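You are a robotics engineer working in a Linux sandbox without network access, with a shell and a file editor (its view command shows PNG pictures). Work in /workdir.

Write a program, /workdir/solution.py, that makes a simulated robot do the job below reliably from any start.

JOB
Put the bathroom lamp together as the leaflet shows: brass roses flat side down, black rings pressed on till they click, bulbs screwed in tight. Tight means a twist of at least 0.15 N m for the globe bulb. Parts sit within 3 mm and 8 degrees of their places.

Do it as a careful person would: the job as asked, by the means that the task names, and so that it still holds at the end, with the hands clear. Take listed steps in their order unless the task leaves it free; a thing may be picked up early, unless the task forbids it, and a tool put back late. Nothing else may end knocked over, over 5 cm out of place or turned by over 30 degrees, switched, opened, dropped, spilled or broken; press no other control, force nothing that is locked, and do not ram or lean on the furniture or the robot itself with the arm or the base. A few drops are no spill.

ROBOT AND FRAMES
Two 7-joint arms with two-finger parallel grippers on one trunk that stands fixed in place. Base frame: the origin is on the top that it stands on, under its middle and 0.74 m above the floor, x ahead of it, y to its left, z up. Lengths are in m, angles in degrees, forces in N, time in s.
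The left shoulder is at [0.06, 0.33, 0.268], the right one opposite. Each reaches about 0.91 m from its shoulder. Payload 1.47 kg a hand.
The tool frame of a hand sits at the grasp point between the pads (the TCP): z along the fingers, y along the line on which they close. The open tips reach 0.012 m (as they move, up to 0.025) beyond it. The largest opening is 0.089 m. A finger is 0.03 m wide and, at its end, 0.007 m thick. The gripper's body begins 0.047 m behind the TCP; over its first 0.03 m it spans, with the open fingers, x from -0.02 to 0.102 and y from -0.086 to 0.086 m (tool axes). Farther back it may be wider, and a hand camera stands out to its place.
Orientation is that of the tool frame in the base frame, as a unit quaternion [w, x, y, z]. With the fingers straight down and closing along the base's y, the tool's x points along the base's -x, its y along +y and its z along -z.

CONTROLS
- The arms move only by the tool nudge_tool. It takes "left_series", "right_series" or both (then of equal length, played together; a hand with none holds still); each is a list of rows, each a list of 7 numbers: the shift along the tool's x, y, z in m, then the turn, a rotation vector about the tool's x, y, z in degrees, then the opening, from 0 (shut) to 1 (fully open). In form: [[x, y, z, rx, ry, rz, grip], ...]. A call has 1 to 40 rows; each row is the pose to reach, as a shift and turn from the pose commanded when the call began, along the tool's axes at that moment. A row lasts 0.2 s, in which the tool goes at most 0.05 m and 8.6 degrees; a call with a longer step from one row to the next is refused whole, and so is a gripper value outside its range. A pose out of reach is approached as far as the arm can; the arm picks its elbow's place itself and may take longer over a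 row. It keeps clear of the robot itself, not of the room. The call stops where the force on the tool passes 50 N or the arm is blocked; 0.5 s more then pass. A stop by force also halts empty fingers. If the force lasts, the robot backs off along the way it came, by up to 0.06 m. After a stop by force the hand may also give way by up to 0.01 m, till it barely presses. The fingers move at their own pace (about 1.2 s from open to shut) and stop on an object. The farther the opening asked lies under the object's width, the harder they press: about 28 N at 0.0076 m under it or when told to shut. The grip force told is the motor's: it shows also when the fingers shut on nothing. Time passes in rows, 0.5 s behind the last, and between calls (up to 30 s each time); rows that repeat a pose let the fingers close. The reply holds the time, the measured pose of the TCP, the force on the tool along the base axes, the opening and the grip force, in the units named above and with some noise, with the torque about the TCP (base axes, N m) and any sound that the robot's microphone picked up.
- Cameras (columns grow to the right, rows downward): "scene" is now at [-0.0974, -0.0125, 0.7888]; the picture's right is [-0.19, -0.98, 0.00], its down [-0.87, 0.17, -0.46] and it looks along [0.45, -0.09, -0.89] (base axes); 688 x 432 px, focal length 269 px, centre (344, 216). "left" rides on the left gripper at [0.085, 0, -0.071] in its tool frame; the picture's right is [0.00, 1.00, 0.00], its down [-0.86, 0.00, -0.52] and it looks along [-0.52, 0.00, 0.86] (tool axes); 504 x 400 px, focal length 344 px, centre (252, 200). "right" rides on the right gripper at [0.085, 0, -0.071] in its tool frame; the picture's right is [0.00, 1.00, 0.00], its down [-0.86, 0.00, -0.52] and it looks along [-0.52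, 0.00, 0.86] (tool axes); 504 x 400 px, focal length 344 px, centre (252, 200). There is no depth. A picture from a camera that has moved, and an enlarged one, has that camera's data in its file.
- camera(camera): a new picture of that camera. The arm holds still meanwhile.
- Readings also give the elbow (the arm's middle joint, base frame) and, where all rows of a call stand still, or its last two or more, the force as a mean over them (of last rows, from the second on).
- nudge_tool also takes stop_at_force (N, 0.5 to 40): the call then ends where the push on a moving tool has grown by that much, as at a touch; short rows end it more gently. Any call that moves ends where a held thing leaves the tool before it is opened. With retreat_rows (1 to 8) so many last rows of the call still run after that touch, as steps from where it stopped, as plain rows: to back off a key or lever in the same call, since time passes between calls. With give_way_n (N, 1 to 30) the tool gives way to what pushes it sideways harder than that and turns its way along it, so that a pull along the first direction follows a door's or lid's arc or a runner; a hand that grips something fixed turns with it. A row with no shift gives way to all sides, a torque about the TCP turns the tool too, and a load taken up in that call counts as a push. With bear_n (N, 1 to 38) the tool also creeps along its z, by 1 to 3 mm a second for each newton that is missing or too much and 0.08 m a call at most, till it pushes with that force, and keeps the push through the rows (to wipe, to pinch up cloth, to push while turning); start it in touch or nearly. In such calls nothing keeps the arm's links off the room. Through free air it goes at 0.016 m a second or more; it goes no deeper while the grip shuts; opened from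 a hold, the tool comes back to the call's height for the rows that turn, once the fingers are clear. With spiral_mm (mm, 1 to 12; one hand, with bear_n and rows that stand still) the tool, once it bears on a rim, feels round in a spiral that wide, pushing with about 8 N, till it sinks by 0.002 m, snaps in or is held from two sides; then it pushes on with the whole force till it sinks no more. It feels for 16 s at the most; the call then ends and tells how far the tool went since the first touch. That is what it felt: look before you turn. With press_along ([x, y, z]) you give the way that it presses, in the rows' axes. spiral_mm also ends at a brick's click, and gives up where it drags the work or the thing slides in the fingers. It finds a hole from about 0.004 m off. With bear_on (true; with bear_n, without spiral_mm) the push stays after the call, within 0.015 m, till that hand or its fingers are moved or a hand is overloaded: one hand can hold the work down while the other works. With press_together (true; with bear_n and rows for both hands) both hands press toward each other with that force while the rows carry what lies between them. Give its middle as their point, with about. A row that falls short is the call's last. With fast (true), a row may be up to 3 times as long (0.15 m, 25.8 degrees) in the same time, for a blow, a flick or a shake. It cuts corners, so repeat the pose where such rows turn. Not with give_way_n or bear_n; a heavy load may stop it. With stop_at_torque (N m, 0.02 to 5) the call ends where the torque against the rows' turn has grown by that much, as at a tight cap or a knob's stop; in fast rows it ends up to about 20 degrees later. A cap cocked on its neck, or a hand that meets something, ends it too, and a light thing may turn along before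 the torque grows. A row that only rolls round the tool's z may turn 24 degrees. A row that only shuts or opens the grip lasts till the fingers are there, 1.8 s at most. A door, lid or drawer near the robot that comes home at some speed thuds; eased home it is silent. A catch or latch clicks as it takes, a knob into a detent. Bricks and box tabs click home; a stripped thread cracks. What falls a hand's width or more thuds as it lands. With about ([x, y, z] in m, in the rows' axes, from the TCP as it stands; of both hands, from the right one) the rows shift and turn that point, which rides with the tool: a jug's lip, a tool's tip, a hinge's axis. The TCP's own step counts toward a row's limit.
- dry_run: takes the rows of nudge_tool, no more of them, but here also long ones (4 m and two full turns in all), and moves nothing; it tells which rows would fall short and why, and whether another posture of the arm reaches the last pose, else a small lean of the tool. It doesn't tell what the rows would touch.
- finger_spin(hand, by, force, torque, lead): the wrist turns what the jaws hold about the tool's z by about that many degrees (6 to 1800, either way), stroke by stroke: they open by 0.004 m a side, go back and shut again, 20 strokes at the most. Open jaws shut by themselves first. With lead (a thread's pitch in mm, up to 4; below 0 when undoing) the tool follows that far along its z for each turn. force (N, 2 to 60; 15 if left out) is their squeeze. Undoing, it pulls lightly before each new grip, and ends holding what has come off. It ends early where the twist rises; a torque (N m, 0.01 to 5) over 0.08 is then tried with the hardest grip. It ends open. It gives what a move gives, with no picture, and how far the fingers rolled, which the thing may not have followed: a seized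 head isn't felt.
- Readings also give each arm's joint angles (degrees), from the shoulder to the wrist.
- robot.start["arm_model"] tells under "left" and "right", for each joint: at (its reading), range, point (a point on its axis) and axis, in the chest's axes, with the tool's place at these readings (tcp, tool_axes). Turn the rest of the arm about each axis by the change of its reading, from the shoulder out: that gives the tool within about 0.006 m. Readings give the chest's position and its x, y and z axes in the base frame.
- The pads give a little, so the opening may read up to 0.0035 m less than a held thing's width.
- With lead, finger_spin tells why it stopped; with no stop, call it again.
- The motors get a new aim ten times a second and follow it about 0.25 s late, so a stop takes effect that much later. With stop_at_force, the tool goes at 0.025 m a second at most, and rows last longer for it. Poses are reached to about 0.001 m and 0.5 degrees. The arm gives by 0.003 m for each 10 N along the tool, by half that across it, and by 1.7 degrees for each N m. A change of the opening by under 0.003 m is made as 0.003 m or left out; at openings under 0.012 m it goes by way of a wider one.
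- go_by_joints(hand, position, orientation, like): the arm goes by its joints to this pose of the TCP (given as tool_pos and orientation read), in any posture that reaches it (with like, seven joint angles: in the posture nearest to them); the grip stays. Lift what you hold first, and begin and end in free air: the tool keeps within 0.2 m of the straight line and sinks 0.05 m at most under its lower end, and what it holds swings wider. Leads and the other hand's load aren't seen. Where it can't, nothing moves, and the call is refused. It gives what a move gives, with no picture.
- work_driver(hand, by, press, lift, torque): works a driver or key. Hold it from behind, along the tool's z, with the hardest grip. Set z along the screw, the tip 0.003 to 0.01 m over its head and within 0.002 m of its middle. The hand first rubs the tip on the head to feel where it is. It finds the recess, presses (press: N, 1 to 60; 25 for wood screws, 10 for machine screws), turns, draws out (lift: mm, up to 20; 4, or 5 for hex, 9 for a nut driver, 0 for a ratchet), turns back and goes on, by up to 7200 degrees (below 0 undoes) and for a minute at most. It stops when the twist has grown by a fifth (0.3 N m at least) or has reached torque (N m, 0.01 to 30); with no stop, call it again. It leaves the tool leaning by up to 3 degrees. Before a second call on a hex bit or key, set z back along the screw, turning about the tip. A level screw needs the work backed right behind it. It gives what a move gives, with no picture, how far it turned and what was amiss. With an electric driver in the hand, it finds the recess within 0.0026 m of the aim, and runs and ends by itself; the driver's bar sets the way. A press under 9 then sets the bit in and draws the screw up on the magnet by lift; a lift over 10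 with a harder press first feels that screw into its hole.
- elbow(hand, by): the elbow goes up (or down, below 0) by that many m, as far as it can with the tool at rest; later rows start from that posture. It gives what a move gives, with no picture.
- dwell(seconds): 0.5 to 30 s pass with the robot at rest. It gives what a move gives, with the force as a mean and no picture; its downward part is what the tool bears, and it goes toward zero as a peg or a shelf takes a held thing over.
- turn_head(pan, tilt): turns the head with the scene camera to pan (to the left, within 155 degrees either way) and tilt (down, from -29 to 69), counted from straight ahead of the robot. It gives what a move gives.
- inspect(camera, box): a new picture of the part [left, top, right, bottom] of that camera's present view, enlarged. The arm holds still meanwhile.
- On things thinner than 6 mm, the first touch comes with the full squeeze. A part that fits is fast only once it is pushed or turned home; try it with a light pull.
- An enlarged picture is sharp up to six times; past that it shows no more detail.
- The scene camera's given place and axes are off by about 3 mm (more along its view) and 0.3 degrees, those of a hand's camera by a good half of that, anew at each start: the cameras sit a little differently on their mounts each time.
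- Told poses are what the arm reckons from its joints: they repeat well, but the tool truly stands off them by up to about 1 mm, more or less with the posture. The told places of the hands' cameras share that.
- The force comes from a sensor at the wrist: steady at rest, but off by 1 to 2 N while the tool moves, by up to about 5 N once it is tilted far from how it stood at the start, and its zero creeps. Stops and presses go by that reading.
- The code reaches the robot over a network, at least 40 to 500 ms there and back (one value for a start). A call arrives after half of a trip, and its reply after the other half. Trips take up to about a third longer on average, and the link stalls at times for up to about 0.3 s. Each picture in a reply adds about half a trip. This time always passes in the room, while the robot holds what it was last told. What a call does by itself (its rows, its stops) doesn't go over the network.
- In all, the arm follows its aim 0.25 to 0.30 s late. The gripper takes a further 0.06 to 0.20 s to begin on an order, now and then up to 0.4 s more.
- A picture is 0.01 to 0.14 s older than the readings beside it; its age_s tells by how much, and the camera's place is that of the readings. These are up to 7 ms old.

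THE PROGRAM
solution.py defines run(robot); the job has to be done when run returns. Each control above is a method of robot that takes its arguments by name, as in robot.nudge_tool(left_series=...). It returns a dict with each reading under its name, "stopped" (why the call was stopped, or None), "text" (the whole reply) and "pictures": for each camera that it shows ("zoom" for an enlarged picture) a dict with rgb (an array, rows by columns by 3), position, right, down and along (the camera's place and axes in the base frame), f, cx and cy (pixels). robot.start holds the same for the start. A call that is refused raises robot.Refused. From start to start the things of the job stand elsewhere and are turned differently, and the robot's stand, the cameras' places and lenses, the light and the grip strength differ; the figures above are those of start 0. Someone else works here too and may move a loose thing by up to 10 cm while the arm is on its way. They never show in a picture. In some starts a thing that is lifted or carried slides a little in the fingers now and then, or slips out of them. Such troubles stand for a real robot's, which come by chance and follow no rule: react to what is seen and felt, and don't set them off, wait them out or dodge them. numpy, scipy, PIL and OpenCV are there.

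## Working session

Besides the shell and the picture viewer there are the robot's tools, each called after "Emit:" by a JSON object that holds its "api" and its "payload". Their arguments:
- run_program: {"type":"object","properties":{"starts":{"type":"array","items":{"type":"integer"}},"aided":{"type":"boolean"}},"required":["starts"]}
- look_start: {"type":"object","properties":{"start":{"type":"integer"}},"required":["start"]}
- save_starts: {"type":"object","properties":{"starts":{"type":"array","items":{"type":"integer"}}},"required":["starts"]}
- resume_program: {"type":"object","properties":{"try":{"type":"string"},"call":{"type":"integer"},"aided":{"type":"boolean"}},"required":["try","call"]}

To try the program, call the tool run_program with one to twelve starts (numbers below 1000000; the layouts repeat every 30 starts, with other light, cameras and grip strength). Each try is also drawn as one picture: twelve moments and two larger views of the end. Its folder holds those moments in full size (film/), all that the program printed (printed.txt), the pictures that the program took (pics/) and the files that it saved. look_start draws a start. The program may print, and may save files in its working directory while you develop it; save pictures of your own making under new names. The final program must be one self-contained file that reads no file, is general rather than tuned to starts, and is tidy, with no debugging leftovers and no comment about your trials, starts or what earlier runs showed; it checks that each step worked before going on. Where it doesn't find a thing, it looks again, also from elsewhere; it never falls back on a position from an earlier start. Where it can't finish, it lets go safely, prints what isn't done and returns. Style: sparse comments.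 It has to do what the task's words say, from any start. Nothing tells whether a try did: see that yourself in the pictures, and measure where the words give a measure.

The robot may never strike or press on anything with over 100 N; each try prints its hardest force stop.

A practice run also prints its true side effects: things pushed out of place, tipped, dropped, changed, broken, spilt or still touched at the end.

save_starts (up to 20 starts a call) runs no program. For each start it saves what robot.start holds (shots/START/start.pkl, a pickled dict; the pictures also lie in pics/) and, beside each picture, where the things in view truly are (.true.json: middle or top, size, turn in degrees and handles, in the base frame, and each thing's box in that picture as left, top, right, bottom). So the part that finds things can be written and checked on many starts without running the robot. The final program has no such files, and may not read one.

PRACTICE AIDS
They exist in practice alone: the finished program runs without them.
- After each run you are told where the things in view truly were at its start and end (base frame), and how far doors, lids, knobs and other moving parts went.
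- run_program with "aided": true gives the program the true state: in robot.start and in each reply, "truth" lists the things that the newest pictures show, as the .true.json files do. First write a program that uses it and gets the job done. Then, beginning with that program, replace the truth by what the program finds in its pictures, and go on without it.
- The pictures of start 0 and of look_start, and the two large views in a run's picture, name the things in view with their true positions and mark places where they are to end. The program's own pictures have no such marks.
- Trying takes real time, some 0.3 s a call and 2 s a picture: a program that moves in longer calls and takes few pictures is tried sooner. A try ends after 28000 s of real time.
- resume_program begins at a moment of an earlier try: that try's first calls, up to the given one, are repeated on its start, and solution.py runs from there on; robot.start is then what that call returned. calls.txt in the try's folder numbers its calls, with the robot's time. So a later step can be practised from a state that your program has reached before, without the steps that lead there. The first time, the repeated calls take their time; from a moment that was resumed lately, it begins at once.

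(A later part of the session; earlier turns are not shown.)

```bash
cd /workdir; cat dev/p_job.py
```

```text
@dataclass
class Stance:
    """A way to do a step: the poses it goes through, of which only the last may be close to the work."""
    cost: float
    poses: list
    opening: float
    points: np.ndarray
    hold: Hold = None


def camera_over(place, yaw):
    return Pose(np.array([*place[:2], 0.45]), yaw, 20.0).about(CAMERA_MOUNT)


def aside(pose):
    """The pose drawn back from the camera's side, so that what lay under the fingers is in view."""
    return Pose(pose.pos + 0.055 * direction(90, pose.yaw), pose.yaw, np.clip(pose.lean, -25, 25))


class Mover:
    """Takes the arms from place to place, one at a time, clear of what is in the room."""

    def __init__(self, robot, room):
        self.room = room
        self.arms = [Arm(robot, "left"), Arm(robot, "right")]
        self.active = None
        self.variety, self.dice = 0.0, np.random.default_rng(0)

    def by_distance(self, place):
        return sorted(self.arms, key=lambda arm: apart(arm.shoulder, place))

    def outline(self, arm):
        points = hand_points(arm.opening)
        return np.vstack([hand_points(2 * arm.hold.kind.radius), arm.hold.points()]) if arm.hold else points

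    def routes(self, arm, goal):
        """Clear ways to the goal, the low and direct ones first."""
        start, points = arm.pose, self.outline(arm)
        middle = start.towards(goal, 0.5)
        detours = [[]] + [[replace(middle, pos=np.array([x, y, 0.0]))]
                          for x in (0.28, 0.34) for y in (middle.pos[1], 0.22 * arm.side, 0.33 * arm.side)]
        high = max(start.pos[2], goal.pos[2])
        levels = [(start.pos[2], goal.pos[2])] + [(z, z) for z in (high, high + 0.03, high + 0.06, 0.37) if high <= z]
        for first, last in levels:
            for detour in detours:
                path = [start.at_height(first), *(p.at_height(max(first, last)) for p in detour), goal.at_height(last)]
                poses = arm.steps(path, 0.03, 15.0)
                poses = poses[next((k for k, pose in enumerate(poses) if apart(pose.pos, start.pos) > 0.002), 0):]
                folded = min(0.14, arm.wrist_room(start), arm.wrist_room(goal)) - 0.005
                if min(map(arm.wrist_room, poses)) > folded and self.room.gap(poses, points) > 0.008:
                    yield path + [goal]

    def ranked(self, arm, stances, work=None):
        """The stances that are clear and within the wrist's range, the best first."""
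        fit = []
        for stance in stances:
            first, last = stance.poses[0], stance.poses[-1]
            room = min(map(arm.wrist_room, stance.poses))
            turn = arm.side * (first.yaw - arm.bearing(first.pos))
            if room > 0.115 and 10 < turn < 350:
                gap = min(self.room.gap(stance.poses[:-1] or [last], stance.points) - 0.006,
                          self.room.gap([last], stance.points, work))
                if gap > 0.002:
                    stance.cost += (60 * max(0.02 - gap, 0) + 100 * max(0.15 - room, 0) + abs(turn - 130) / 400
                                    + abs(first.yaw - arm.pose.yaw) / 400 + self.variety * self.dice.random())
                    fit.append(stance)
        return sorted(fit, key=lambda stance: stance.cost)

    def approach(self, arm, stances):
        """Goes to the start of the first stance that the arm can carry out; None if there is none."""
        for stance in islice(stances, 40):
            self.use(arm)
            arm.opening = stance.opening
            for path in islice(self.routes(arm, stance.poses[0]), 2):
                if arm.can_follow(*path, *stance.poses[1:]):
                    p = stance.poses[-1]; note(' stance', arm.name, 'cost', stance.cost, 'angles', p.angles.round(), 'turn', round(arm.side * (p.yaw - arm.bearing(p.pos))), 'wrist', arm.wrist_room(p), 'open', stance.opening, 'via', len(path) - 3, 'z', path[-2].pos[2], 't', arm.reply['clock'])  #dev
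                    if not arm.move(*path, rest=1):
                        raise Trouble(f"the {arm.name} arm was stopped on its way")
                    return stance
        return None

    def travel(self, arm, goal):
        for path in islice(self.routes(arm, goal), 12):
            if arm.can_follow(*path):
                if arm.move(*path, rest=1):
                    return
                break
        note(' swinging')  #dev
        arm.move(arm.pose.at_height(max(arm.pose.pos[2], 0.36)))
        if not (arm.swing_to(goal.at_height(0.36)) and arm.move(goal, rest=1)):
            raise Trouble(f"the {arm.name} arm finds no way")

    def park(self, arm):
        self.travel(arm, Pose(np.array([0.27, 0.54 * arm.side, 0.30]), 140.0 * arm.side))
        arm.straighten()

    def use(self, arm):
        if self.active not in (None, arm):
            self.park(self.active)
        self.active = arm
        return arm

    def look_down_on(self, place):
        """A picture of the table around this place, if an arm can get there."""
        arm = self.by_distance(place)[0]
        stances = [Stance(0, [camera_over(place, yaw)], FULL_OPENING, hand_points(FULL_OPENING))
                   for yaw in arm.yaws(place)]
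        return self.approach(arm, self.ranked(arm, stances)) and arm.shoot()


class Job:
    def __init__(self, robot):
        self.robot = robot
        self.room = Room()
        self.eyes = Eyes(self.room)
        self.mover = Mover(robot, self.room)
        self.spot = None
        self.faults = []

    def survey(self):
        left, right = self.mover.arms
        for arm in (left, right):
            x, y, _ = arm.pose.pos
            arm.move(Pose(np.array([min(x, 0.4), y, 0.36]), 0.0 if abs(arm.pose.yaw) < 180 else arm.pose.yaw))
        shots = []
        for arm in (left, right):
            arm.swing_to(camera_over((0.32, 0.25 * arm.side), 90.0 * arm.side))
            shots.append(arm.shoot())
        left.move(Pose(np.array([0.27, 0.54, 0.36]), 140.0))
        self.mover.use(right)
        for x, y, yaw in (0.28, 0, 0), (0.2, 0, 0), (0.34, 0, -90), (0.25, -0.12, -45), (0.25, 0.12, 0):
            right.move(camera_over((x, y), yaw), rest=1)
            shots.append(right.shoot())
            views = [shot.view() for shot in shots]
            if (self.room.leaflet or self.eyes.find_leaflet(views)) and self.eyes.find_sockets(views):
                break
        else:
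            raise Trouble("the lamp bar and its leaflet weren't found")
        for arm in (right, left):
            if not any(self.calibrate(arm, self.room.sockets[k]) for k in (1, 0, 2)):
                arm.mount_error = np.zeros(3)
        for place in (None, (0.3, 0.38), (0.3, -0.38), (0.36, 0.3), (0.36, -0.3)):
            shots += filter(None, [place and self.mover.look_down_on(np.array([*place, 0]))])
            if self.eyes.find_trays([shot.view() for shot in shots]):
                break
        note('trays', [(t.centre.round(3), t.half, round(t.heading)) for t in self.room.trays])  #dev
        for shot in shots:
            self.eyes.scan(shot)
        for tray, kinds in zip(sorted(self.room.trays, key=lambda tray: -tray.centre[1]), (KINDS[:2], KINDS[2:])):
            if not all(map(self.enough, kinds)) and (shot := self.mover.look_down_on(tray.centre)):
                self.eyes.scan(shot)

    def calibrate(self, arm, socket):
        stances = []
        for yaw in arm.yaws(socket.place)[:14]:
            over = Pose(socket.at(0.135), yaw)
            poses = [aside(over), over, *(replace(over, yaw=yaw + arm.side * turn) for turn in (45, 90, 135, 180))]
            stances.append(Stance(0, poses, FULL_OPENING, hand_points(FULL_OPENING)))
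        stance = self.mover.approach(arm, self.mover.ranked(arm, stances))
        if not stance:
            return False
        arm.mount_error = np.zeros(3)
        shots = [arm.move(stance.poses[k], rest=1) and arm.shoot() for k in (0, 1, -1)]
        return all(shots) and self.eyes.calibrate(shots, socket)

    def enough(self, kind):
        return len(self.room.loose(kind)) >= len(self.room.wanting(kind))

    def search(self, kind, near):
        """Looks over the table, from this place outward, till enough parts of the kind are found."""
        near = np.array([np.clip(near[0], 0.2, 0.45), np.clip(near[1], -0.5, 0.5), 0])
        places = sorted(grid([0.2, 0.42], [-0.48, -0.18, 0.18, 0.48], [0]), key=lambda place: apart(place, near))
        shots = []
        for place in [near, *places]:
            if shot := self.mover.look_down_on(place):
                shots.append(shot)
                self.eyes.find_trays([shot.view()])
                self.eyes.scan(shot, kind)
                if self.enough(kind):
                    return
        for shot in shots:
            if len(kind.tilts) > 2 and not self.enough(kind):
                self.eyes.scan(shot, kind, rests=3)

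    def grasp(self, part, yaw, lean, margin):
        """The stance that takes the part as deep between the fingers as the floor allows, or None."""
        kind, width = part.kind, 2 * part.kind.radius
        if part.lying and kind is not BULB:
            yaw += (heading_of(part.axis) - yaw + 90) % 180 - 90
        _, across, along = part.axis @ Pose(UP, yaw, lean).rot
        cant = 0.0 if part.lying or kind is BULB else np.degrees(np.arctan(-across / along))
        points = hand_points(width + margin, width)
        for offset in (0.0, -0.009 * np.sign(lean)):
            pose = Pose(part.waist, yaw, lean, cant).about([offset, 0, tip_reach(width) - kind.depth])
            rise = max(self.room.lift_needed(pose.place(points)), 0)
            if not rise:
                break
        pose = pose.shifted(rise * UP)
        hold = Hold(kind, (part.foot - pose.pos) @ pose.rot, part.axis @ pose.rot, pose)
        if kind is SLEEVE and hold.axis[2] > 0:
            hold.foot, hold.axis = hold.foot + kind.height * hold.axis, -hold.axis
        bite = tip_reach(width) - hold.waist[2]
        if bite < (0.004 if kind is BULB else 0.0005) or abs(hold.axis[1]) > 0.65 or 76 < hold.slant < 150:
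            return None
        cost = (abs(lean) + abs(cant)) / 12 + min(hold.slant, 180 - hold.slant) / 20 + 4 * abs(hold.axis[1])
        cost += 3 * (1 - bite / kind.depth) + 0.015 / margin
        return Stance(cost, [pose.shifted(0.09 * UP), pose], width + margin, points, hold)

    def grasps(self, arm, part, socket):
        """The ways to take the part that also let this arm put it on the socket, the best first."""
        yaws = arm.yaws(part.waist)
        if part.lying and part.kind is not BULB:
            yaws = heading_of(part.axis) + 180 * np.arange(-2, 3)
        stances = [self.grasp(part, yaw, lean, margin) for yaw in yaws
                   for lean in (0, -15, 15, -25, 25, 35, 45) for margin in (0.016, 0.007)]
        return (stance for stance in self.mover.ranked(arm, filter(None, stances), part)
                if stance.hold.flipped or self.insertions(arm, stance.hold, socket))

    def insertions(self, arm, hold, socket):
        kind, stances = hold.kind, []
        hand = hand_points(2 * kind.radius + 0.014, 2 * kind.radius)
        points = np.vstack([hand, hold.points()])
        for yaw in arm.yaws(socket.place):
            above, seated = (hold.pose(socket.at(z), yaw) for z in (SOCKET_TOP + 0.03, kind.seat))
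            rise = max(self.room.lift_needed(seated.place(hand), socket.blocks) - 0.001, 0)
            if kind.seat + rise < kind.engaged - 0.002:
                stances.append(Stance(100 * rise, [aside(above), above, seated.shifted(rise * UP)], arm.opening, points))
        return self.mover.ranked(arm, stances, socket)

    def fetch(self, kind, socket):
        """Picks up a loose part of this kind, and tells with which arm."""
        for part in sorted(self.room.loose(kind), key=lambda part: (part.score < 0.6, -part.foot[0])):
            for arm in self.mover.by_distance(part.waist):
                if stance := self.mover.approach(arm, self.grasps(arm, part, socket)):
                    self.take(arm, *self.aim_at(arm, part, stance, socket))
                    arm.straighten()
                    return arm
        raise Missing(f"no {kind.name} was found within reach")

    def aim_at(self, arm, part, stance, socket):
        """Looks at the part from close by, and takes another stance if it lies otherwise than was thought."""
        for _ in range(3):
            seen = self.eyes.examine(arm.shoot(), part)
            self.room.parts.remove(part)
            if not seen:
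                self.eyes.phantoms.append(part)
                raise Trouble(f"a {part.kind.name} is no longer where it was")
            self.room.parts.append(seen)
            part, pose = seen, stance.poses[-1]
            same = self.grasp(part, pose.yaw, pose.lean, round(stance.opening - 2 * part.kind.radius, 4))
            if same and self.mover.ranked(arm, [same], part) and same.cost < stance.cost + 1 + self.mover.variety \
                    and abs(same.hold.slant - stance.hold.slant) < 15:
                self.spot = part.waist
                return part, same
            stance = self.mover.approach(arm, self.grasps(arm, part, socket))
            if not stance:
                break
        raise Trouble(f"a {part.kind.name} lies where the fingers can't get at it")

    def take(self, arm, part, stance):
        kind, pose = part.kind, stance.poses[-1]
        clear = part.block.top + 0.006 - pose.place(stance.points)[:, 2].min()
        if not (arm.move(pose.shifted(clear * UP), rest=1) and arm.move(pose, step=0.02, rest=1, stop_at_force=8)):
            raise Trouble(f"the fingers met something beside a {kind.name}")
        arm.grip(2 * kind.radius - kind.squeeze)
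        note('  gripped', arm.read('width'), arm.read('grip_force'), arm.read('ft_force'))  #dev
        if not arm.grips(kind):
            arm.grip(stance.opening)
            raise Trouble(f"the fingers missed a {kind.name}")
        self.room.parts = [other for other in self.room.parts if other is not part]
        arm.hold = stance.hold
        lift = max(0.1 - pose.place(arm.hold.points())[:, 2].min(), 0.04)
        if not (arm.move(pose.shifted(0.02 * UP), step=0.01) and arm.move(pose.shifted(lift * UP)) and arm.grips(kind)):
            raise Trouble(f"a {kind.name} wasn't lifted")

    def turn_over(self, giver):
        """Passes a part that lay upside down to the other hand, which takes it from below."""
        hold, kind = giver.hold, giver.hold.kind
        taker = next(arm for arm in self.mover.arms if arm is not giver)
        middle, width = np.array([0.32, 0.0, 0.27]), 2 * kind.radius
        offer = Pose(middle, 90.0 * giver.side, 90 - np.degrees(np.arcsin(hold.axis[0]))).about(hold.foot)
        ready = Pose(middle + [0, 0.28 * taker.side, 0], 180.0 * taker.side)
        rest = Pose(middle + [0, 0.28 * giver.side, 0], offer.yaw)
        foot = (tip_reach(width) + 0.001) * UP
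        try:
            self.mover.travel(giver, rest)
            if not (giver.move(replace(offer, pos=rest.pos), offer, rest=1) and giver.grips(kind)
                    and self.eyes.check_hold(giver.shoot(), hold)):
                raise Trouble(f"a {kind.name} was lost while it was turned over")
            pos, rot = giver.measured()
            grasp = Pose(pos + rot @ hold.foot, ready.yaw, 0.0, -90.0 * taker.side).about(foot)
            taker.opening = width + 0.016
            self.mover.travel(taker, ready)
            if not (taker.move(replace(grasp, pos=ready.pos), grasp.shifted([0, 0.04 * taker.side, 0]), rest=1)
                    and taker.move(grasp, step=0.01, rest=1, stop_at_force=8)):
                raise Trouble("the hands didn't meet")
            taker.grip(width - kind.squeeze)
            if not taker.grips(kind):
                taker.grip(width + 0.016)
                raise Trouble(f"the other hand missed a {kind.name}")
            giver.grip(width + 0.016)
            giver.hold, taker.hold = None, Hold(kind, foot, -UP, Pose(UP, 0.0))
        finally:
            for arm, pose in sorted([(giver, rest), (taker, ready)], key=lambda pair: bool(pair[0].hold)):
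                if abs(arm.pose.lean) + abs(arm.pose.cant) > 45:
                    arm.move(replace(arm.pose, pos=pose.pos), pose)
                if arm is taker and not arm.hold:
                    self.mover.park(arm)
        self.mover.use(taker)
        return taker

    def carry_to(self, arm, socket):
        """Brings the held part beside the socket and sights both; tells with which arm, and in which stance."""
        kind = arm.hold.kind
        for _ in range(4):
            if arm.hold.flipped:
                arm = self.turn_over(arm)
            stance = self.mover.approach(arm, self.insertions(arm, arm.hold, socket))
            if not stance:
                raise Trouble(f"the {arm.name} arm can't bring a {kind.name} to its socket")
            shot, axis = arm.shoot(), arm.hold.axis
            if not (arm.grips(kind) and self.eyes.check_hold(shot, arm.hold)):
                raise Trouble(f"a {kind.name} doesn't sit in the fingers")
            score, place = self.eyes.sight(shot.view(), socket)
            note('  socket', score, place - socket.place, dev_socket(place))  #dev
            if score < 0.45:
                self.find_bar_again(arm)
            else:
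                socket.place = place
                if arm.hold.axis @ axis > 0.97:
                    return arm, stance
        raise Trouble("a socket can't be sighted")

    def find_bar_again(self, arm):
        views = []
        for x in (0.29, 0.2, 0.36):
            self.mover.travel(arm, camera_over((x, 0.0), 0.0))
            held = [arm.pose.place(arm.hold.points())] if arm.hold else []
            views.append(arm.shoot().view(held))
            if self.eyes.find_sockets(views):
                return
        raise Trouble("the lamp bar is no longer found")

    def foot_height(self, arm):
        pos, rot = arm.measured()
        return (pos + rot @ arm.hold.foot)[2]

    def insert(self, arm, socket, stance, offset):
        """Lowers the held part onto the socket by feel; tells whether it went on, or has left the fingers there."""
        hold, kind, yaw = arm.hold, arm.hold.kind, stance.poses[0].yaw
        rim, seated = (hold.pose(socket.at(z) + offset * direction(90, yaw), yaw)
                       for z in (SOCKET_TOP + 0.008, kind.seat - 0.001))
        hand = seated.place(hand_points(2 * kind.radius + 0.014, 2 * kind.radius))
        lowest = seated.pos[2] + max(self.room.lift_needed(hand, socket.blocks) - 0.002, 0)
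        arm.snapped = False
        if not arm.move(rim.shifted(0.022 * UP), rim, step=0.02, rest=2):
            return not arm.loaded
        idle, height, stalls = arm.read("ft_force"), np.inf, 0
        while stalls < 4:
            if arm.move(arm.pose.at_height(lowest), step=0.003, rest=1, stop_at_force=6 + stalls) or not arm.loaded:
                note('  inserted', self.foot_height(arm) - kind.seat, arm.read('ft_force'))  #dev
                return True
            last, height = height, self.foot_height(arm)
            stalls += last - height < 0.001
            note('  push', stalls, height - kind.seat, arm.pose.pos - rim.pos, arm.read('ft_force') - idle, arm.snapped)  #dev
            if height < kind.engaged and (stalls or height < kind.seat + 0.004 or kind in (RING, BULB)):
                return True
            arm.move(arm.pose.shifted(np.clip(0.0003 * (arm.read("ft_force") - idle), -0.001, 0.001) * [1, 1, 0]))
        arm.move(arm.pose.at_height(rim.pos[2] + 0.022), step=0.01)
        return False

    def let_go(self, arm):
        arm.grip(2 * arm.hold.kind.radius + 0.014)
        arm.hold = None

    def look_at(self, arm, socket, kind):
        """Rises clear, and tells how a part of this kind sits on the socket. A second look is from another side."""
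        top = max(SOCKET_TOP, kind.seat + kind.height)
        arm.move(arm.pose.at_height(max(top + 0.06, arm.pose.pos[2])), rest=1)
        over = abs(arm.pose.lean) < 30 and apart(arm.pose.pos, socket.place) < 0.03 and arm.pose.pos[2] < top + 0.1
        for turn in ((None, 60) if over else (0, 60)):
            if turn is not None:
                self.stand_over(arm, socket.at(top + 0.02), FULL_OPENING, socket, turn)
            if part := self.eyes.part_on(arm.shoot(), socket, kind):
                return part
        return None

    def stand_over(self, arm, place, opening, socket, turn=0):
        """Goes above the place with the fingers straight down, if it can after such a turn; gives the pose there."""
        stances = [Stance(3 * (abs(pose.yaw - arm.pose.yaw) < turn), [pose.shifted(0.05 * UP), pose], opening,
                          hand_points(opening)) for pose in (Pose(place, yaw) for yaw in arm.yaws(place))]
        stance = self.mover.approach(arm, self.mover.ranked(arm, stances, socket))
        if not stance:
            raise Trouble(f"the {arm.name} arm can't get over a socket")
        return stance.poses[-1]

    def press_ring(self, arm, socket):
        """Presses on the ring with both fingertips, harder step by step, till it clicks."""
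        touch = self.stand_over(arm, socket.at(RING.seat + RING.height + tip_reach(0.022)), 0.022, socket)
        arm.move(touch.shifted(0.008 * UP), rest=3)
        idle = arm.read("ft_force")[2]
        arm.move(touch.shifted(-0.004 * UP), step=0.003, stop_at_force=6)
        for _ in range(12):
            push = arm.read("ft_force")[2] - idle
            note('  press', push, arm.measured()[0] - touch.pos, arm.snapped)  #dev
            if arm.snapped or push > 46:
                break
            arm.move(arm.pose.shifted(-np.clip((48 - push) / 4000, 0.001, 0.003) * UP), rest=1)
        arm.move(touch.shifted(0.02 * UP))
        return arm.snapped

    def screw_bulb(self, arm):
        """Turns the bulb that is between the fingers till it is tight."""
        arm.hold = None
        for _ in range(4):
            stop = arm.spin(by=720, force=15, torque=0.3, lead=2.8)
            note('  spin', stop, arm.reply.get('fingers rolled'), arm.pose.pos, [l for l in arm.reply['text'].split('\n') if 'heard' in l])  #dev
            if stop:
                return "torque" in stop
        return False

    def secure(self, arm, socket, part):
        """Works a part that is on its socket home; tells whether it is fast now."""
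        if part.kind is RING:
            return self.press_ring(arm, socket)
        place = socket.at(part.foot[2] + BULB.waist - BULB.depth + tip_reach(2 * BULB.radius))
        pose = self.stand_over(arm, place, 0.065, socket)
        return arm.move(pose, step=0.02, rest=1, stop_at_force=8) and self.screw_bulb(arm)

    def take_off(self, arm, part, socket):
        """Takes a part that hangs askew on the socket back into the hand."""
        stances = [self.grasp(part, yaw, 0, 0.016) for yaw in arm.yaws(part.waist)]
        stance = self.mover.approach(arm, self.mover.ranked(arm, filter(None, stances), socket))
        if not stance:
            raise Trouble(f"a {part.kind.name} hangs askew on its socket")
        self.take(arm, part, stance)

    def mount(self, arm, socket, offset):
        """Puts the held part on the socket; tells with which arm, and whether it needs no more work."""
        kind = arm.hold.kind
        arm, stance = self.carry_to(arm, socket)
        if not self.insert(arm, socket, stance, offset):
            return arm, False
        if kind is BULB and arm.grips(kind) and arm.hold.slant < 1.5 and abs(arm.hold.waist[0]) < 0.0015:
            return arm, self.screw_bulb(arm)
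        self.let_go(arm)
        return arm, kind in (ROSE, SLEEVE) or kind is RING and arm.snapped

    def fit(self, kind, socket, again):
        """One go at getting a part of this kind onto the socket, seated and fast."""
        arm, fast = self.mover.active, kind in (ROSE, SLEEVE)
        near = arm.pose.pos
        may_be_on = apart(near, socket.place) < 0.1 if again else not self.enough(kind)
        part = may_be_on and self.look_at(arm, socket, kind)
        if not part:
            if again or not self.room.loose(kind):
                self.search(kind, near)
            arm = self.fetch(kind, socket)
        for offset in (0, 0.002, -0.002, 0, 0.0035, -0.0035, 0):
            if arm.hold:
                arm, fast = self.mount(arm, socket, offset)
            elif fast and part.seated:
                return
            elif kind in (RING, BULB) and part.foot[2] < kind.engaged + 0.002:
                fast = self.secure(arm, socket, part)
            else:
                self.take_off(arm, part, socket)
            if not arm.hold and not (part := self.look_at(arm, socket, kind)):
                raise Trouble(f"a {kind.name} didn't stay on its socket")
        raise Trouble(f"a {kind.name} doesn't go home")

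    def put_down(self, arm):
        """Sets the held part down where it was taken from, the way it lay."""
        hold = arm.hold
        poses = [Pose(self.spot, yaw, hold.taken.lean, hold.taken.cant).about(hold.waist) for yaw in arm.yaws(self.spot)]
        stances = [Stance(0, [pose.shifted(0.09 * UP), pose], arm.opening, self.mover.outline(arm)) for pose in poses]
        stance = self.mover.approach(arm, self.mover.ranked(arm, stances))
        if stance:
            pose = stance.poses[-1]
            arm.move(pose.shifted(0.03 * UP))
            arm.move(pose.shifted(-0.01 * UP), step=0.005, stop_at_force=5)
        else:
            arm.move(arm.pose.at_height(0.02), step=0.005, stop_at_force=5)
        self.let_go(arm)

    def clear_hands(self):
        for arm in self.mover.arms:
            arm.hold = arm.hold if arm.loaded else None
            if arm.pose.pos[2] < 0.16:
                arm.move(arm.pose.at_height(0.16), step=0.02)
            if arm.hold:
                self.put_down(arm)
                arm.move(arm.pose.at_height(0.16), step=0.02)

    def complete(self, kind, socket):
        """Tries till the part is on, each time after a new look and in a somewhat different way."""
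        attempt = 0
        while attempt < 9:
            self.mover.variety = 0.4 * max(attempt - 1, 0)
            try:
                self.clear_hands()
                self.fit(kind, socket, attempt > 0)
                socket.fitted.append(kind)
                return
            except (Trouble, self.robot.Refused) as trouble:
                note('TROUBLE', trouble, 't', self.mover.active.reply['clock'], self.mover.active.pose.pos)  #dev
                attempt += 5 if isinstance(trouble, Missing) else 1
                fault = f"the {kind.name} on the socket at {np.round(socket.place[:2], 2)}, and what goes on it: {trouble}"
        self.faults.append(fault)

    def assemble(self):
        self.survey()
        for count, kind in enumerate(KINDS):
            shoulder = self.mover.arms[int(kind in (RING, BULB))].shoulder
            for socket in sorted(self.room.sockets, key=lambda socket: -apart(socket.place, shoulder)):
                if len(socket.fitted) == count:
                    note(kind.name.upper(), socket.place, 't', self.mover.active.reply['clock'])  #dev
                    self.complete(kind, socket)


def run(robot):
    job = Job(robot)
    JOB.append(job)  #dev
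    try:
        job.assemble()
        job.clear_hands()
        for arm in job.mover.arms:
            job.mover.park(arm)
    except (Trouble, robot.Refused) as trouble:
        job.faults.append(str(trouble))
    for fault in job.faults:
        print("Not done:", fault)
    note('END', job.faults, job.mover.active.reply['clock'])  #dev
```

```bash
cd /workdir/runs; for d in 022_start18 022_start3; do echo == $d; grep -E "^(ROSE|SLEEVE|RING|BULB|END|TROUBLE)|!!|push|press|spin|inserted|swinging|on socket" $d/out.txt | cut -c1-190; done
```

```text
== 022_start18
ROSE [0.3111, -0.0221, 0.024] t 60.8
  push 0 0.001 [0.0008, -0.0002, -0.053] [0.0, 0.6, 0.7] False
  on socket 0.8736 [0.0007, -0.0016, 0.0047] 0.0 ERR [-0.3, -1.6, 4.2] tilt 0/0
ROSE [0.2474, 0.0705, 0.024] t 100.5
  push 0 0.0009 [0.0001, -0.0005, -0.0531] [-0.2, -0.1, 0.7] False
  on socket 0.8886 [0.0, -0.0023, 0.0046] 0.0 ERR [-0.5, -1.9, 4.1] tilt 0/0
ROSE [0.1849, 0.1599, 0.024] t 128.6
  push 0 0.035 [-0.0003, -0.0014, -0.019] [0.6, -2.3, -0.2] False
  inserted 0.0011 [-1.3, -0.6, 4.5]
  on socket 0.8054 [-0.0001, -0.0028, 0.0035] 0.0 ERR [-0.6, -2.6, 3.0] tilt 0/0
SLEEVE [0.3099, -0.02, 0.024] t 161.0
  inserted 0.0008 [-0.9, 0.7, 4.1]
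  on socket 0.6475 [-0.0002, -0.001, 0.0014] 0.0 ERR [-1.3, 0.2, 1.4] tilt 0/0
SLEEVE [0.2475, 0.0704, 0.024] t 190.7
  push 0 0.0007 [0.0002, 0.0003, -0.0403] [-0.4, 0.1, 0.6] False
  on socket 0.6809 [0.0003, -0.0001, 0.0013] 0.0 ERR [-0.4, 0.2, 1.3] tilt 0/0
SLEEVE [0.1846, 0.1612, 0.024] t 219.9
  push 0 -0.0 [0.0, -0.0, -0.041] [-0.1, -0.1, 1.0] False
  on socket 0.8009 [-0.0001, -0.0016, 0.0016] 0.0 ERR [-0.5, -0.8, 1.6] tilt 0/0
RING [0.1846, 0.1608, 0.024] t 251.5
  push 0 0.0031 [0.0014, 0.0009, -0.0109] [-0.3, -0.5, 0.2] False
  !! [129.9, 25.8, -59.4, 115.8, 27.6, 53.7, -64.5] ['right hand out of reach, approached as far as the arm can: row 2 (row 2: the arm would meet the other arm; short by 0.009 m and 0.0 degr
  on socket 0.8447 [-0.0002, 0.0005, 0.0007] 0.0 ERR [-0.2, -0.2, -0.1] tilt 0/0
  press 0.6 [0.0, -0.0003, 0.001] False
  press 6.1 [0.0003, -0.0001, 0.0008] False
  press 12.7 [0.0005, 0.0, 0.0006] False
  press 18.0 [0.0005, -0.0004, -0.0005] True
  on socket 0.8325 [-0.0003, 0.0011, -0.0001] 0.0 ERR [-0.2, 0.4, 0.1] tilt 0/0
RING [0.2473, 0.0703, 0.024] t 301.7
  inserted 0.0006 [-2.0, 0.9, 1.7]
  on socket 0.8639 [0.0001, 0.0003, 0.001] 0.0 ERR [-1.1, -0.4, 0.2] tilt 0/0
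  press 1.4 [0.0006, 0.0009, 0.0013] False
  press 7.4 [0.0007, 0.001, 0.0011] False
  press 12.1 [0.0022, 0.0019, 0.0008] False
  press 16.3 [0.0025, 0.002, 0.0008] False
  press 25.0 [0.0025, 0.0018, -0.0005] True
  !! [146.3, 37.0, -87.1, 129.3, 44.7, 57.9, -77.7] ['stopped in row 1 (right hand): the held thing left the tool; the commanded pose is now the measured one']
  on socket 0.8554 [-0.0001, 0.0, -0.0005] 0.0 ERR [-0.3, -0.6, -0.4] tilt 0/0
RING [0.3099, -0.0198, 0.024] t 344.2
  push 0 -0.0003 [-0.0002, -0.0004, -0.0143] [-0.5, -1.1, 0.0] False
  on socket 0.8655 [-0.0001, 0.001, 0.0004] 0.0 ERR [-0.5, -0.2, -0.4] tilt 0/0
  press 0.7 [0.0006, -0.0002, 0.0012] False
  press 7.0 [0.0008, -0.0, 0.0011] False
  press 13.6 [0.0011, -0.0, 0.0009] False
  press 18.5 [0.0015, 0.0001, 0.0007] False
  press 24.8 [0.0017, -0.0002, -0.0002] True
  on socket 0.8472 [0.0001, 0.001, -0.0001] 0.0 ERR [-0.4, -0.2, 0.1] tilt 0/0
BULB [0.1851, 0.1593, 0.024] t 385.3
  push 0 0.0073 [-0.0001, -0.0008, -0.0202] [-0.7, -0.5, 0.8] False
  on socket 0.6582 [-0.0004, 0.0009, 0.0085] 0.0 ERR [-0.4, -0.5, 0.1] tilt 0/0
  spin  530.0 [0.1854, 0.1602, 0.1211] []
  spin the twist at the wrist rose to the torque asked for 550.0 [0.1855, 0.1606, 0.1173] []
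  on socket 0.9301 [-0.0001, 0.0008, -0.0001] 0.0 ERR [-0.0, -0.6, -0.6] tilt 0/0
BULB [0.2478, 0.0694, 0.024] t 538.0
  push 0 0.0071 [0.0002, -0.0004, -0.0204] [-0.4, -0.2, 0.9] False
  spin  720.0 [0.2483, 0.0702, 0.1189] []
  spin the twist at the wrist rose to the torque asked for 321.0 [0.2483, 0.0701, 0.1162] []
  on socket 0.947 [0.0002, 0.0008, 0.0007] 0.0 ERR [0.1, 0.1, 0.2] tilt 0/0
BULB [0.3106, -0.0212, 0.024] t 644.7
  push 0 0.0067 [-0.0002, -0.0006, -0.0208] [-0.9, -0.5, 0.6] False
  on socket 0.6744 [0.0003, 0.0009, 0.0081] 0.0 ERR [-0.1, 0.2, -0.3] tilt 0/0
  spin  720.0 [0.3113, -0.0194, 0.1185] []
  spin the twist at the wrist rose to the torque asked for 331.0 [0.3117, -0.0198, 0.116] []
  on socket 0.8982 [0.0002, 0.0009, 0.0] 0.0 ERR [-0.2, 0.1, -0.4] tilt 0/0
END [] 778.7
== 022_start3
ROSE [0.2361, -0.2331, 0.024] t 68.9
  inserted 0.0027 [-2.5, -0.4, 4.4]
  on socket 0.8653 [-0.0009, -0.002, 0.0063] 0.0 ERR [-1.6, -1.7, 5.8] tilt 0/0
ROSE [0.2838, -0.1315, 0.024] t 110.5
  push 0 0.0025 [-0.0005, -0.0007, -0.0515] [-1.1, -1.3, 1.5] False
  on socket 0.8408 [-0.0003, -0.0013, 0.0044] 0.0 ERR [-0.7, -1.3, 3.9] tilt 0/0
ROSE [0.3299, -0.0332, 0.024] t 140.8
  push 0 0.0025 [-0.0, -0.0007, -0.0515] [-0.2, -1.8, 1.1] False
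  on socket 0.7434 [-0.0004, -0.0007, 0.0039] 0.0 ERR [-0.1, -1.3, 3.4] tilt 0/0
SLEEVE [0.2373, -0.2317, 0.024] t 174.1
  inserted 0.001 [0.5, 1.5, 3.3]
  on socket 0.701 [-0.0014, -0.0009, 0.002] 0.0 ERR [-0.3, -0.4, 2.0] tilt 0/0
SLEEVE [0.2836, -0.132, 0.024] t 204.5
  inserted 0.0008 [-0.6, 2.0, 4.3]
  on socket 0.6795 [-0.0002, -0.0001, -0.0004] 0.0 ERR [0.4, 0.2, -0.4] tilt 0/0
SLEEVE [0.3303, -0.0325, 0.024] t 235.6
  inserted 0.0004 [-0.6, 1.4, 3.4]
  on socket 0.7312 [0.0001, -0.0014, 0.0018] 0.0 ERR [-0.2, -0.4, 1.8] tilt 0/0
RING [0.3296, -0.032, 0.024] t 265.2
  push 0 0.0005 [-0.0002, 0.0005, -0.0135] [0.2, 0.3, 0.9] False
  on socket 0.8296 [0.0001, 0.0012, 0.0024] 0.0 ERR [-0.3, 1.1, 1.5] tilt 0/0
  press 0.2 [0.0002, 0.0002, 0.0013] False
  press 7.0 [0.0005, 0.0005, 0.0012] False
  press 14.3 [0.0008, 0.0004, 0.0011] False
  press 15.6 [0.0023, 0.0013, -0.0008] False
  press 24.2 [0.0024, 0.001, -0.0003] True
  on socket 0.8553 [-0.0003, 0.0012, 0.0013] 0.0 ERR [-0.7, 1.0, 1.5] tilt 0/0
RING [0.2836, -0.1317, 0.024] t 315.5
  push 0 0.0005 [0.0001, -0.0007, -0.0135] [-0.5, 0.1, 0.2] False
  on socket 0.8247 [0.0001, 0.0008, 0.0023] 0.0 ERR [-0.8, 1.2, 1.4] tilt 0/0
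  press 0.5 [0.0001, -0.0001, 0.0014] False
  press 7.5 [0.0005, 0.0003, 0.0012] False
  press 14.6 [0.0006, 0.0004, 0.0009] False
  press 16.6 [0.002, 0.0007, -0.0005] True
  on socket 0.8096 [0.0003, 0.0011, 0.0011] 0.0 ERR [-0.7, 1.5, 1.3] tilt 0/0
RING [0.2371, -0.2315, 0.024] t 358.1
  push 0 0.0009 [0.0003, 0.0003, -0.0131] [0.2, -0.1, 1.4] False
  on socket 0.8371 [0.0009, 0.0004, 0.0013] 0.0 ERR [0.4, 0.2, 0.4] tilt 0/0
  press 0.9 [0.0002, -0.0003, 0.0014] False
  press 8.3 [0.0005, 0.0, 0.0012] False
  press 15.2 [0.0007, 0.0, 0.001] False
  press 22.3 [0.0004, -0.0003, -0.0002] True
  on socket 0.715 [0.0004, 0.0009, 0.0009] 0.0 ERR [-0.1, 0.7, 1.1] tilt 0/0
BULB [0.3296, -0.0332, 0.024] t 402.4
  push 0 0.0088 [0.0001, 0.0002, -0.0187] [-0.2, -0.1, 0.5] False
  on socket 0.863 [-0.0003, 0.0003, 0.0097] 0.0 ERR [-0.3, 0.8, 1.2] tilt 0/0
  spin  720.0 [0.3302, -0.0329, 0.1213] []
  spin the twist at the wrist rose to the torque asked for 329.0 [0.3308, -0.0345, 0.119] []
  on socket 0.9282 [0.002, -0.0012, 0.001] 0.0 ERR [-0.0, 0.3, 0.5] tilt 0/0
BULB [0.2831, -0.1326, 0.024] t 532.0
  push 0 0.0067 [-0.0004, -0.0004, -0.0208] [0.2, 0.0, 1.0] False
  spin  720.0 [0.2847, -0.1324, 0.1187] []
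  spin the twist at the wrist rose to the torque asked for 343.0 [0.2841, -0.1327, 0.1167] []
  on socket 0.9453 [0.0005, 0.0007, 0.0012] 0.0 ERR [0.6, 0.4, 0.8] tilt 0/0
BULB [0.2365, -0.2322, 0.024] t 649.7
  push 0 0.0089 [-0.0004, 0.0, -0.0186] [-1.5, 0.8, 0.5] False
  spin  720.0 [0.2368, -0.2317, 0.1201] []
  spin the twist at the wrist rose to the torque asked for 343.0 [0.2365, -0.2322, 0.1178] []
  on socket 0.8248 [-0.0002, 0.0002, 0.0006] 0.0 ERR [-0.7, 0.5, 0.2] tilt 0/0
END [] 776.2
```

Emit:
{"api": "run_program", "payload": {"starts": [17,22,29,6], "aided": true}}

```text
start 17: the program ran to its end; ended at 652 s after 305 calls; force stops 0; side effects: none; picture: runs/023_start17/film.png
truly, at the start (base frame, m): lamp bar middle [0.39, -0.04, 0.035], turned -81.0 degrees; lamp rose middle [0.293, 0.285, 0.012], turned -93.0 degrees; fluted sleeve middle [0.297, 0.37, 0.018], turned -93.0 degrees; lamp rose middle [0.381, 0.281, 0.012], turned -93.0 degrees; fluted sleeve middle [0.385, 0.366, 0.018], turned -93.0 degrees; lamp rose middle [0.469, 0.277, 0.012], turned -93.0 degrees; fluted sleeve middle [0.473, 0.362, 0.018], turned -93.0 degrees; locking ring middle [0.309, -0.318, 0.01], turned -89.0 degrees; globe bulb middle [0.311, -0.403, 0.045], turned -89.0 degrees; locking ring middle [0.397, -0.316, 0.01], turned -89.0 degrees; globe bulb middle [0.399, -0.401, 0.045], turned -89.0 degrees; locking ring middle [0.485, -0.314, 0.01], turned -89.0 degrees; globe bulb middle [0.487, -0.399, 0.045], turned -89.0 degrees; bathroom lamp leaflet middle [0.61, -0.02, 0.133], turned -92.0 degrees; blue bulb tray middle [0.398, -0.361, 0.011], turned -89.0 degrees; blue sleeve tray middle [0.383, 0.321, 0.006], turned -93.0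 degrees
truly, at the end (base frame, m): lamp bar middle [0.39, -0.039, 0.035], turned -82.0 degrees; lamp rose middle [0.374, 0.07, 0.031], turned -111.0 degrees; fluted sleeve middle [0.374, 0.07, 0.05], turned -92.0 degrees; lamp rose middle [0.39, -0.039, 0.031], turned -132.0 degrees; fluted sleeve middle [0.39, -0.04, 0.05], turned -88.0 degrees; lamp rose middle [0.406, -0.148, 0.031], turned 171.0 degrees; fluted sleeve middle [0.407, -0.149, 0.05], turned -132.0 degrees; locking ring middle [0.406, -0.148, 0.069], turned -94.0 degrees; globe bulb middle [0.406, -0.148, 0.091], turned -55.0 degrees; locking ring middle [0.39, -0.039, 0.069], turned -89.0 degrees; globe bulb middle [0.39, -0.039, 0.091], turned -45.0 degrees; locking ring middle [0.374, 0.069, 0.069], turned -79.0 degrees; globe bulb middle [0.374, 0.069, 0.091], turned -36.0 degrees; blue bulb tray middle [0.398, -0.361, 0.011], turned -89.0 degrees; blue sleeve tray middle [0.383, 0.321, 0.006], turned -93.0 degrees
solution.py:841: RuntimeWarning: invalid value encountered in arccos
  note('  hold', first.score, (first.foot - shot.pos) @ rot - hold.foot, 'free', other.score, (other.foot - shot.pos) @ rot - hold.foot, np.degrees(np.arccos(other.axis @ rot @ hold.axis)), dev_error(seen))  #dev

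start 22: the program ran to its end; ended at 704 s after 315 calls; force stops 0; side effects: none; picture: runs/023_start22/film.png
truly, at the start (base frame, m): lamp bar middle [0.243, 0.0, 0.035], turned -143.0 degrees; lamp rose middle [0.184, 0.29, 0.012], turned -97.0 degrees; fluted sleeve middle [0.194, 0.374, 0.018], turned -97.0 degrees; lamp rose middle [0.272, 0.28, 0.012], turned -97.0 degrees; fluted sleeve middle [0.281, 0.364, 0.018], turned -97.0 degrees; lamp rose middle [0.359, 0.269, 0.012], turned -97.0 degrees; fluted sleeve middle [0.369, 0.354, 0.018], turned -97.0 degrees; locking ring middle [0.212, -0.314, 0.01], turned -93.0 degrees; globe bulb middle [0.207, -0.399, 0.045], turned -93.0 degrees; locking ring middle [0.3, -0.318, 0.01], turned -93.0 degrees; globe bulb middle [0.295, -0.403, 0.045], turned -93.0 degrees; locking ring middle [0.388, -0.323, 0.01], turned -93.0 degrees; globe bulb middle [0.383, -0.408, 0.045], turned -93.0 degrees; bathroom lamp leaflet middle [0.517, -0.02, 0.133], turned -90.0 degrees; blue bulb tray middle [0.297, -0.363, 0.011], turned -93.0 degrees; blue sleeve tray middle [0.276, 0.319, 0.006], turned -97.0 degrees
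truly, at the end (base frame, m): lamp bar middle [0.244, 0.001, 0.035], turned -143.0 degrees; lamp rose middle [0.244, 0.002, 0.031], turned -141.0 degrees; fluted sleeve middle [0.244, 0.0, 0.05], turned -167.0 degrees; lamp rose middle [0.331, 0.068, 0.031], turned -89.0 degrees; fluted sleeve middle [0.331, 0.068, 0.05], turned -80.0 degrees; lamp rose middle [0.157, -0.065, 0.031], turned 169.0 degrees; fluted sleeve middle [0.157, -0.066, 0.05], turned -128.0 degrees; locking ring middle [0.156, -0.066, 0.069], turned -49.0 degrees; globe bulb middle [0.156, -0.066, 0.091], turned 32.0 degrees; locking ring middle [0.244, 0.001, 0.069], turned -85.0 degrees; globe bulb middle [0.244, 0.001, 0.091], turned -15.0 degrees; locking ring middle [0.331, 0.068, 0.069], turned -79.0 degrees; globe bulb middle [0.331, 0.068, 0.091], turned -29.0 degrees; blue bulb tray middle [0.297, -0.363, 0.011], turned -93.0 degrees; blue sleeve tray middle [0.276, 0.319, 0.006], turned -97.0 degrees
solution.py:841: RuntimeWarning: invalid value encountered in arccos
  note('  hold', first.score, (first.foot - shot.pos) @ rot - hold.foot, 'free', other.score, (other.foot - shot.pos) @ rot - hold.foot, np.degrees(np.arccos(other.axis @ rot @ hold.axis)), dev_error(seen))  #dev

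start 29: the program ran to its end; ended at 696 s after 307 calls; force stops 0; side effects: none; picture: runs/023_start29/film.png
truly, at the start (base frame, m): lamp bar middle [0.243, 0.138, 0.035], turned -152.0 degrees; lamp rose middle [0.199, 0.383, 0.012], turned -92.0 degrees; fluted sleeve middle [0.203, 0.468, 0.018], turned -92.0 degrees; lamp rose middle [0.287, 0.379, 0.012], turned -92.0 degrees; fluted sleeve middle [0.291, 0.464, 0.018], turned -92.0 degrees; lamp rose middle [0.375, 0.376, 0.012], turned -92.0 degrees; fluted sleeve middle [0.379, 0.461, 0.018], turned -92.0 degrees; locking ring middle [0.221, -0.216, 0.01], turned -91.0 degrees; globe bulb middle [0.22, -0.301, 0.045], turned -91.0 degrees; locking ring middle [0.309, -0.218, 0.01], turned -91.0 degrees; globe bulb middle [0.307, -0.303, 0.045], turned -91.0 degrees; locking ring middle [0.397, -0.22, 0.01], turned -91.0 degrees; globe bulb middle [0.395, -0.305, 0.045], turned -91.0 degrees; bathroom lamp leaflet middle [0.517, 0.08, 0.133], turned -90.0 degrees; blue bulb tray middle [0.308, -0.263, 0.011], turned -91.0 degrees
truly, at the end (base frame, m): lamp bar middle [0.243, 0.138, 0.035], turned -152.0 degrees; lamp rose middle [0.147, 0.087, 0.031], turned -129.0 degrees; fluted sleeve middle [0.146, 0.086, 0.05], turned -149.0 degrees; lamp rose middle [0.243, 0.139, 0.031], turned -122.0 degrees; fluted sleeve middle [0.243, 0.138, 0.05], turned -110.0 degrees; lamp rose middle [0.34, 0.19, 0.031], turned 172.0 degrees; fluted sleeve middle [0.34, 0.19, 0.05], turned -32.0 degrees; locking ring middle [0.146, 0.087, 0.069], turned -88.0 degrees; globe bulb middle [0.146, 0.087, 0.091], turned -22.0 degrees; locking ring middle [0.243, 0.138, 0.069], turned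 -77.0 degrees; globe bulb middle [0.243, 0.138, 0.091], turned 2.0 degrees; locking ring middle [0.341, 0.19, 0.069], turned -76.0 degrees; globe bulb middle [0.341, 0.19, 0.091], turned -34.0 degrees; blue sleeve tray middle [0.289, 0.419, 0.006], turned -92.0 degrees; blue bulb tray middle [0.308, -0.263, 0.011], turned -91.0 degrees
solution.py:841: RuntimeWarning: invalid value encountered in arccos
  note('  hold', first.score, (first.foot - shot.pos) @ rot - hold.foot, 'free', other.score, (other.foot - shot.pos) @ rot - hold.foot, np.degrees(np.arccos(other.axis @ rot @ hold.axis)), dev_error(seen))  #dev

start 6: the program ran to its end; ended at 717 s after 311 calls; force stops 0; side effects: none; picture: runs/023_start6/film.png
truly, at the start (base frame, m): lamp bar middle [0.31, -0.091, 0.035], turned -98.0 degrees; lamp rose middle [0.182, 0.15, 0.012], turned -90.0 degrees; fluted sleeve middle [0.182, 0.235, 0.018], turned -90.0 degrees; lamp rose middle [0.27, 0.15, 0.012], turned -90.0 degrees; fluted sleeve middle [0.27, 0.235, 0.018], turned -90.0 degrees; lamp rose middle [0.358, 0.15, 0.012], turned -90.0 degrees; fluted sleeve middle [0.358, 0.235, 0.018], turned -90.0 degrees; locking ring middle [0.214, -0.418, 0.01], turned -86.0 degrees; globe bulb middle [0.219, -0.502, 0.045], turned -86.0 degrees; locking ring middle [0.302, -0.412, 0.01], turned -86.0 degrees; globe bulb middle [0.307, -0.497, 0.045], turned -86.0 degrees; locking ring middle [0.389, -0.407, 0.01], turned -86.0 degrees; globe bulb middle [0.395, -0.491, 0.045], turned -86.0 degrees; bathroom lamp leaflet middle [0.517, -0.12, 0.133], turned -90.0 degrees; blue sleeve tray middle [0.27, 0.19, 0.006], turned -90.0 degrees; blue bulb tray middle [0.304, -0.457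, 0.011], turned -86.0 degrees
truly, at the end (base frame, m): lamp bar middle [0.31, -0.091, 0.035], turned -98.0 degrees; lamp rose middle [0.326, 0.019, 0.031], turned -54.0 degrees; fluted sleeve middle [0.326, 0.018, 0.05], turned -112.0 degrees; lamp rose middle [0.31, -0.091, 0.031], turned -59.0 degrees; fluted sleeve middle [0.31, -0.091, 0.05], turned -85.0 degrees; lamp rose middle [0.295, -0.199, 0.031], turned 155.0 degrees; fluted sleeve middle [0.295, -0.199, 0.05], turned -119.0 degrees; locking ring middle [0.295, -0.2, 0.069], turned -128.0 degrees; globe bulb middle [0.295, -0.2, 0.091], turned 0.0 degrees; locking ring middle [0.31, -0.091, 0.069], turned -85.0 degrees; globe bulb middle [0.31, -0.091, 0.091], turned -19.0 degrees; locking ring middle [0.326, 0.018, 0.069], turned -81.0 degrees; globe bulb middle [0.326, 0.018, 0.091], turned -48.0 degrees; blue bulb tray middle [0.304, -0.457, 0.011], turned -86.0 degrees
solution.py:841: RuntimeWarning: invalid value encountered in arccos
  note('  hold', first.score, (first.foot - shot.pos) @ rot - hold.foot, 'free', other.score, (other.foot - shot.pos) @ rot - hold.foot, np.degrees(np.arccos(other.axis @ rot @ hold.axis)), dev_error(seen))  #dev
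```

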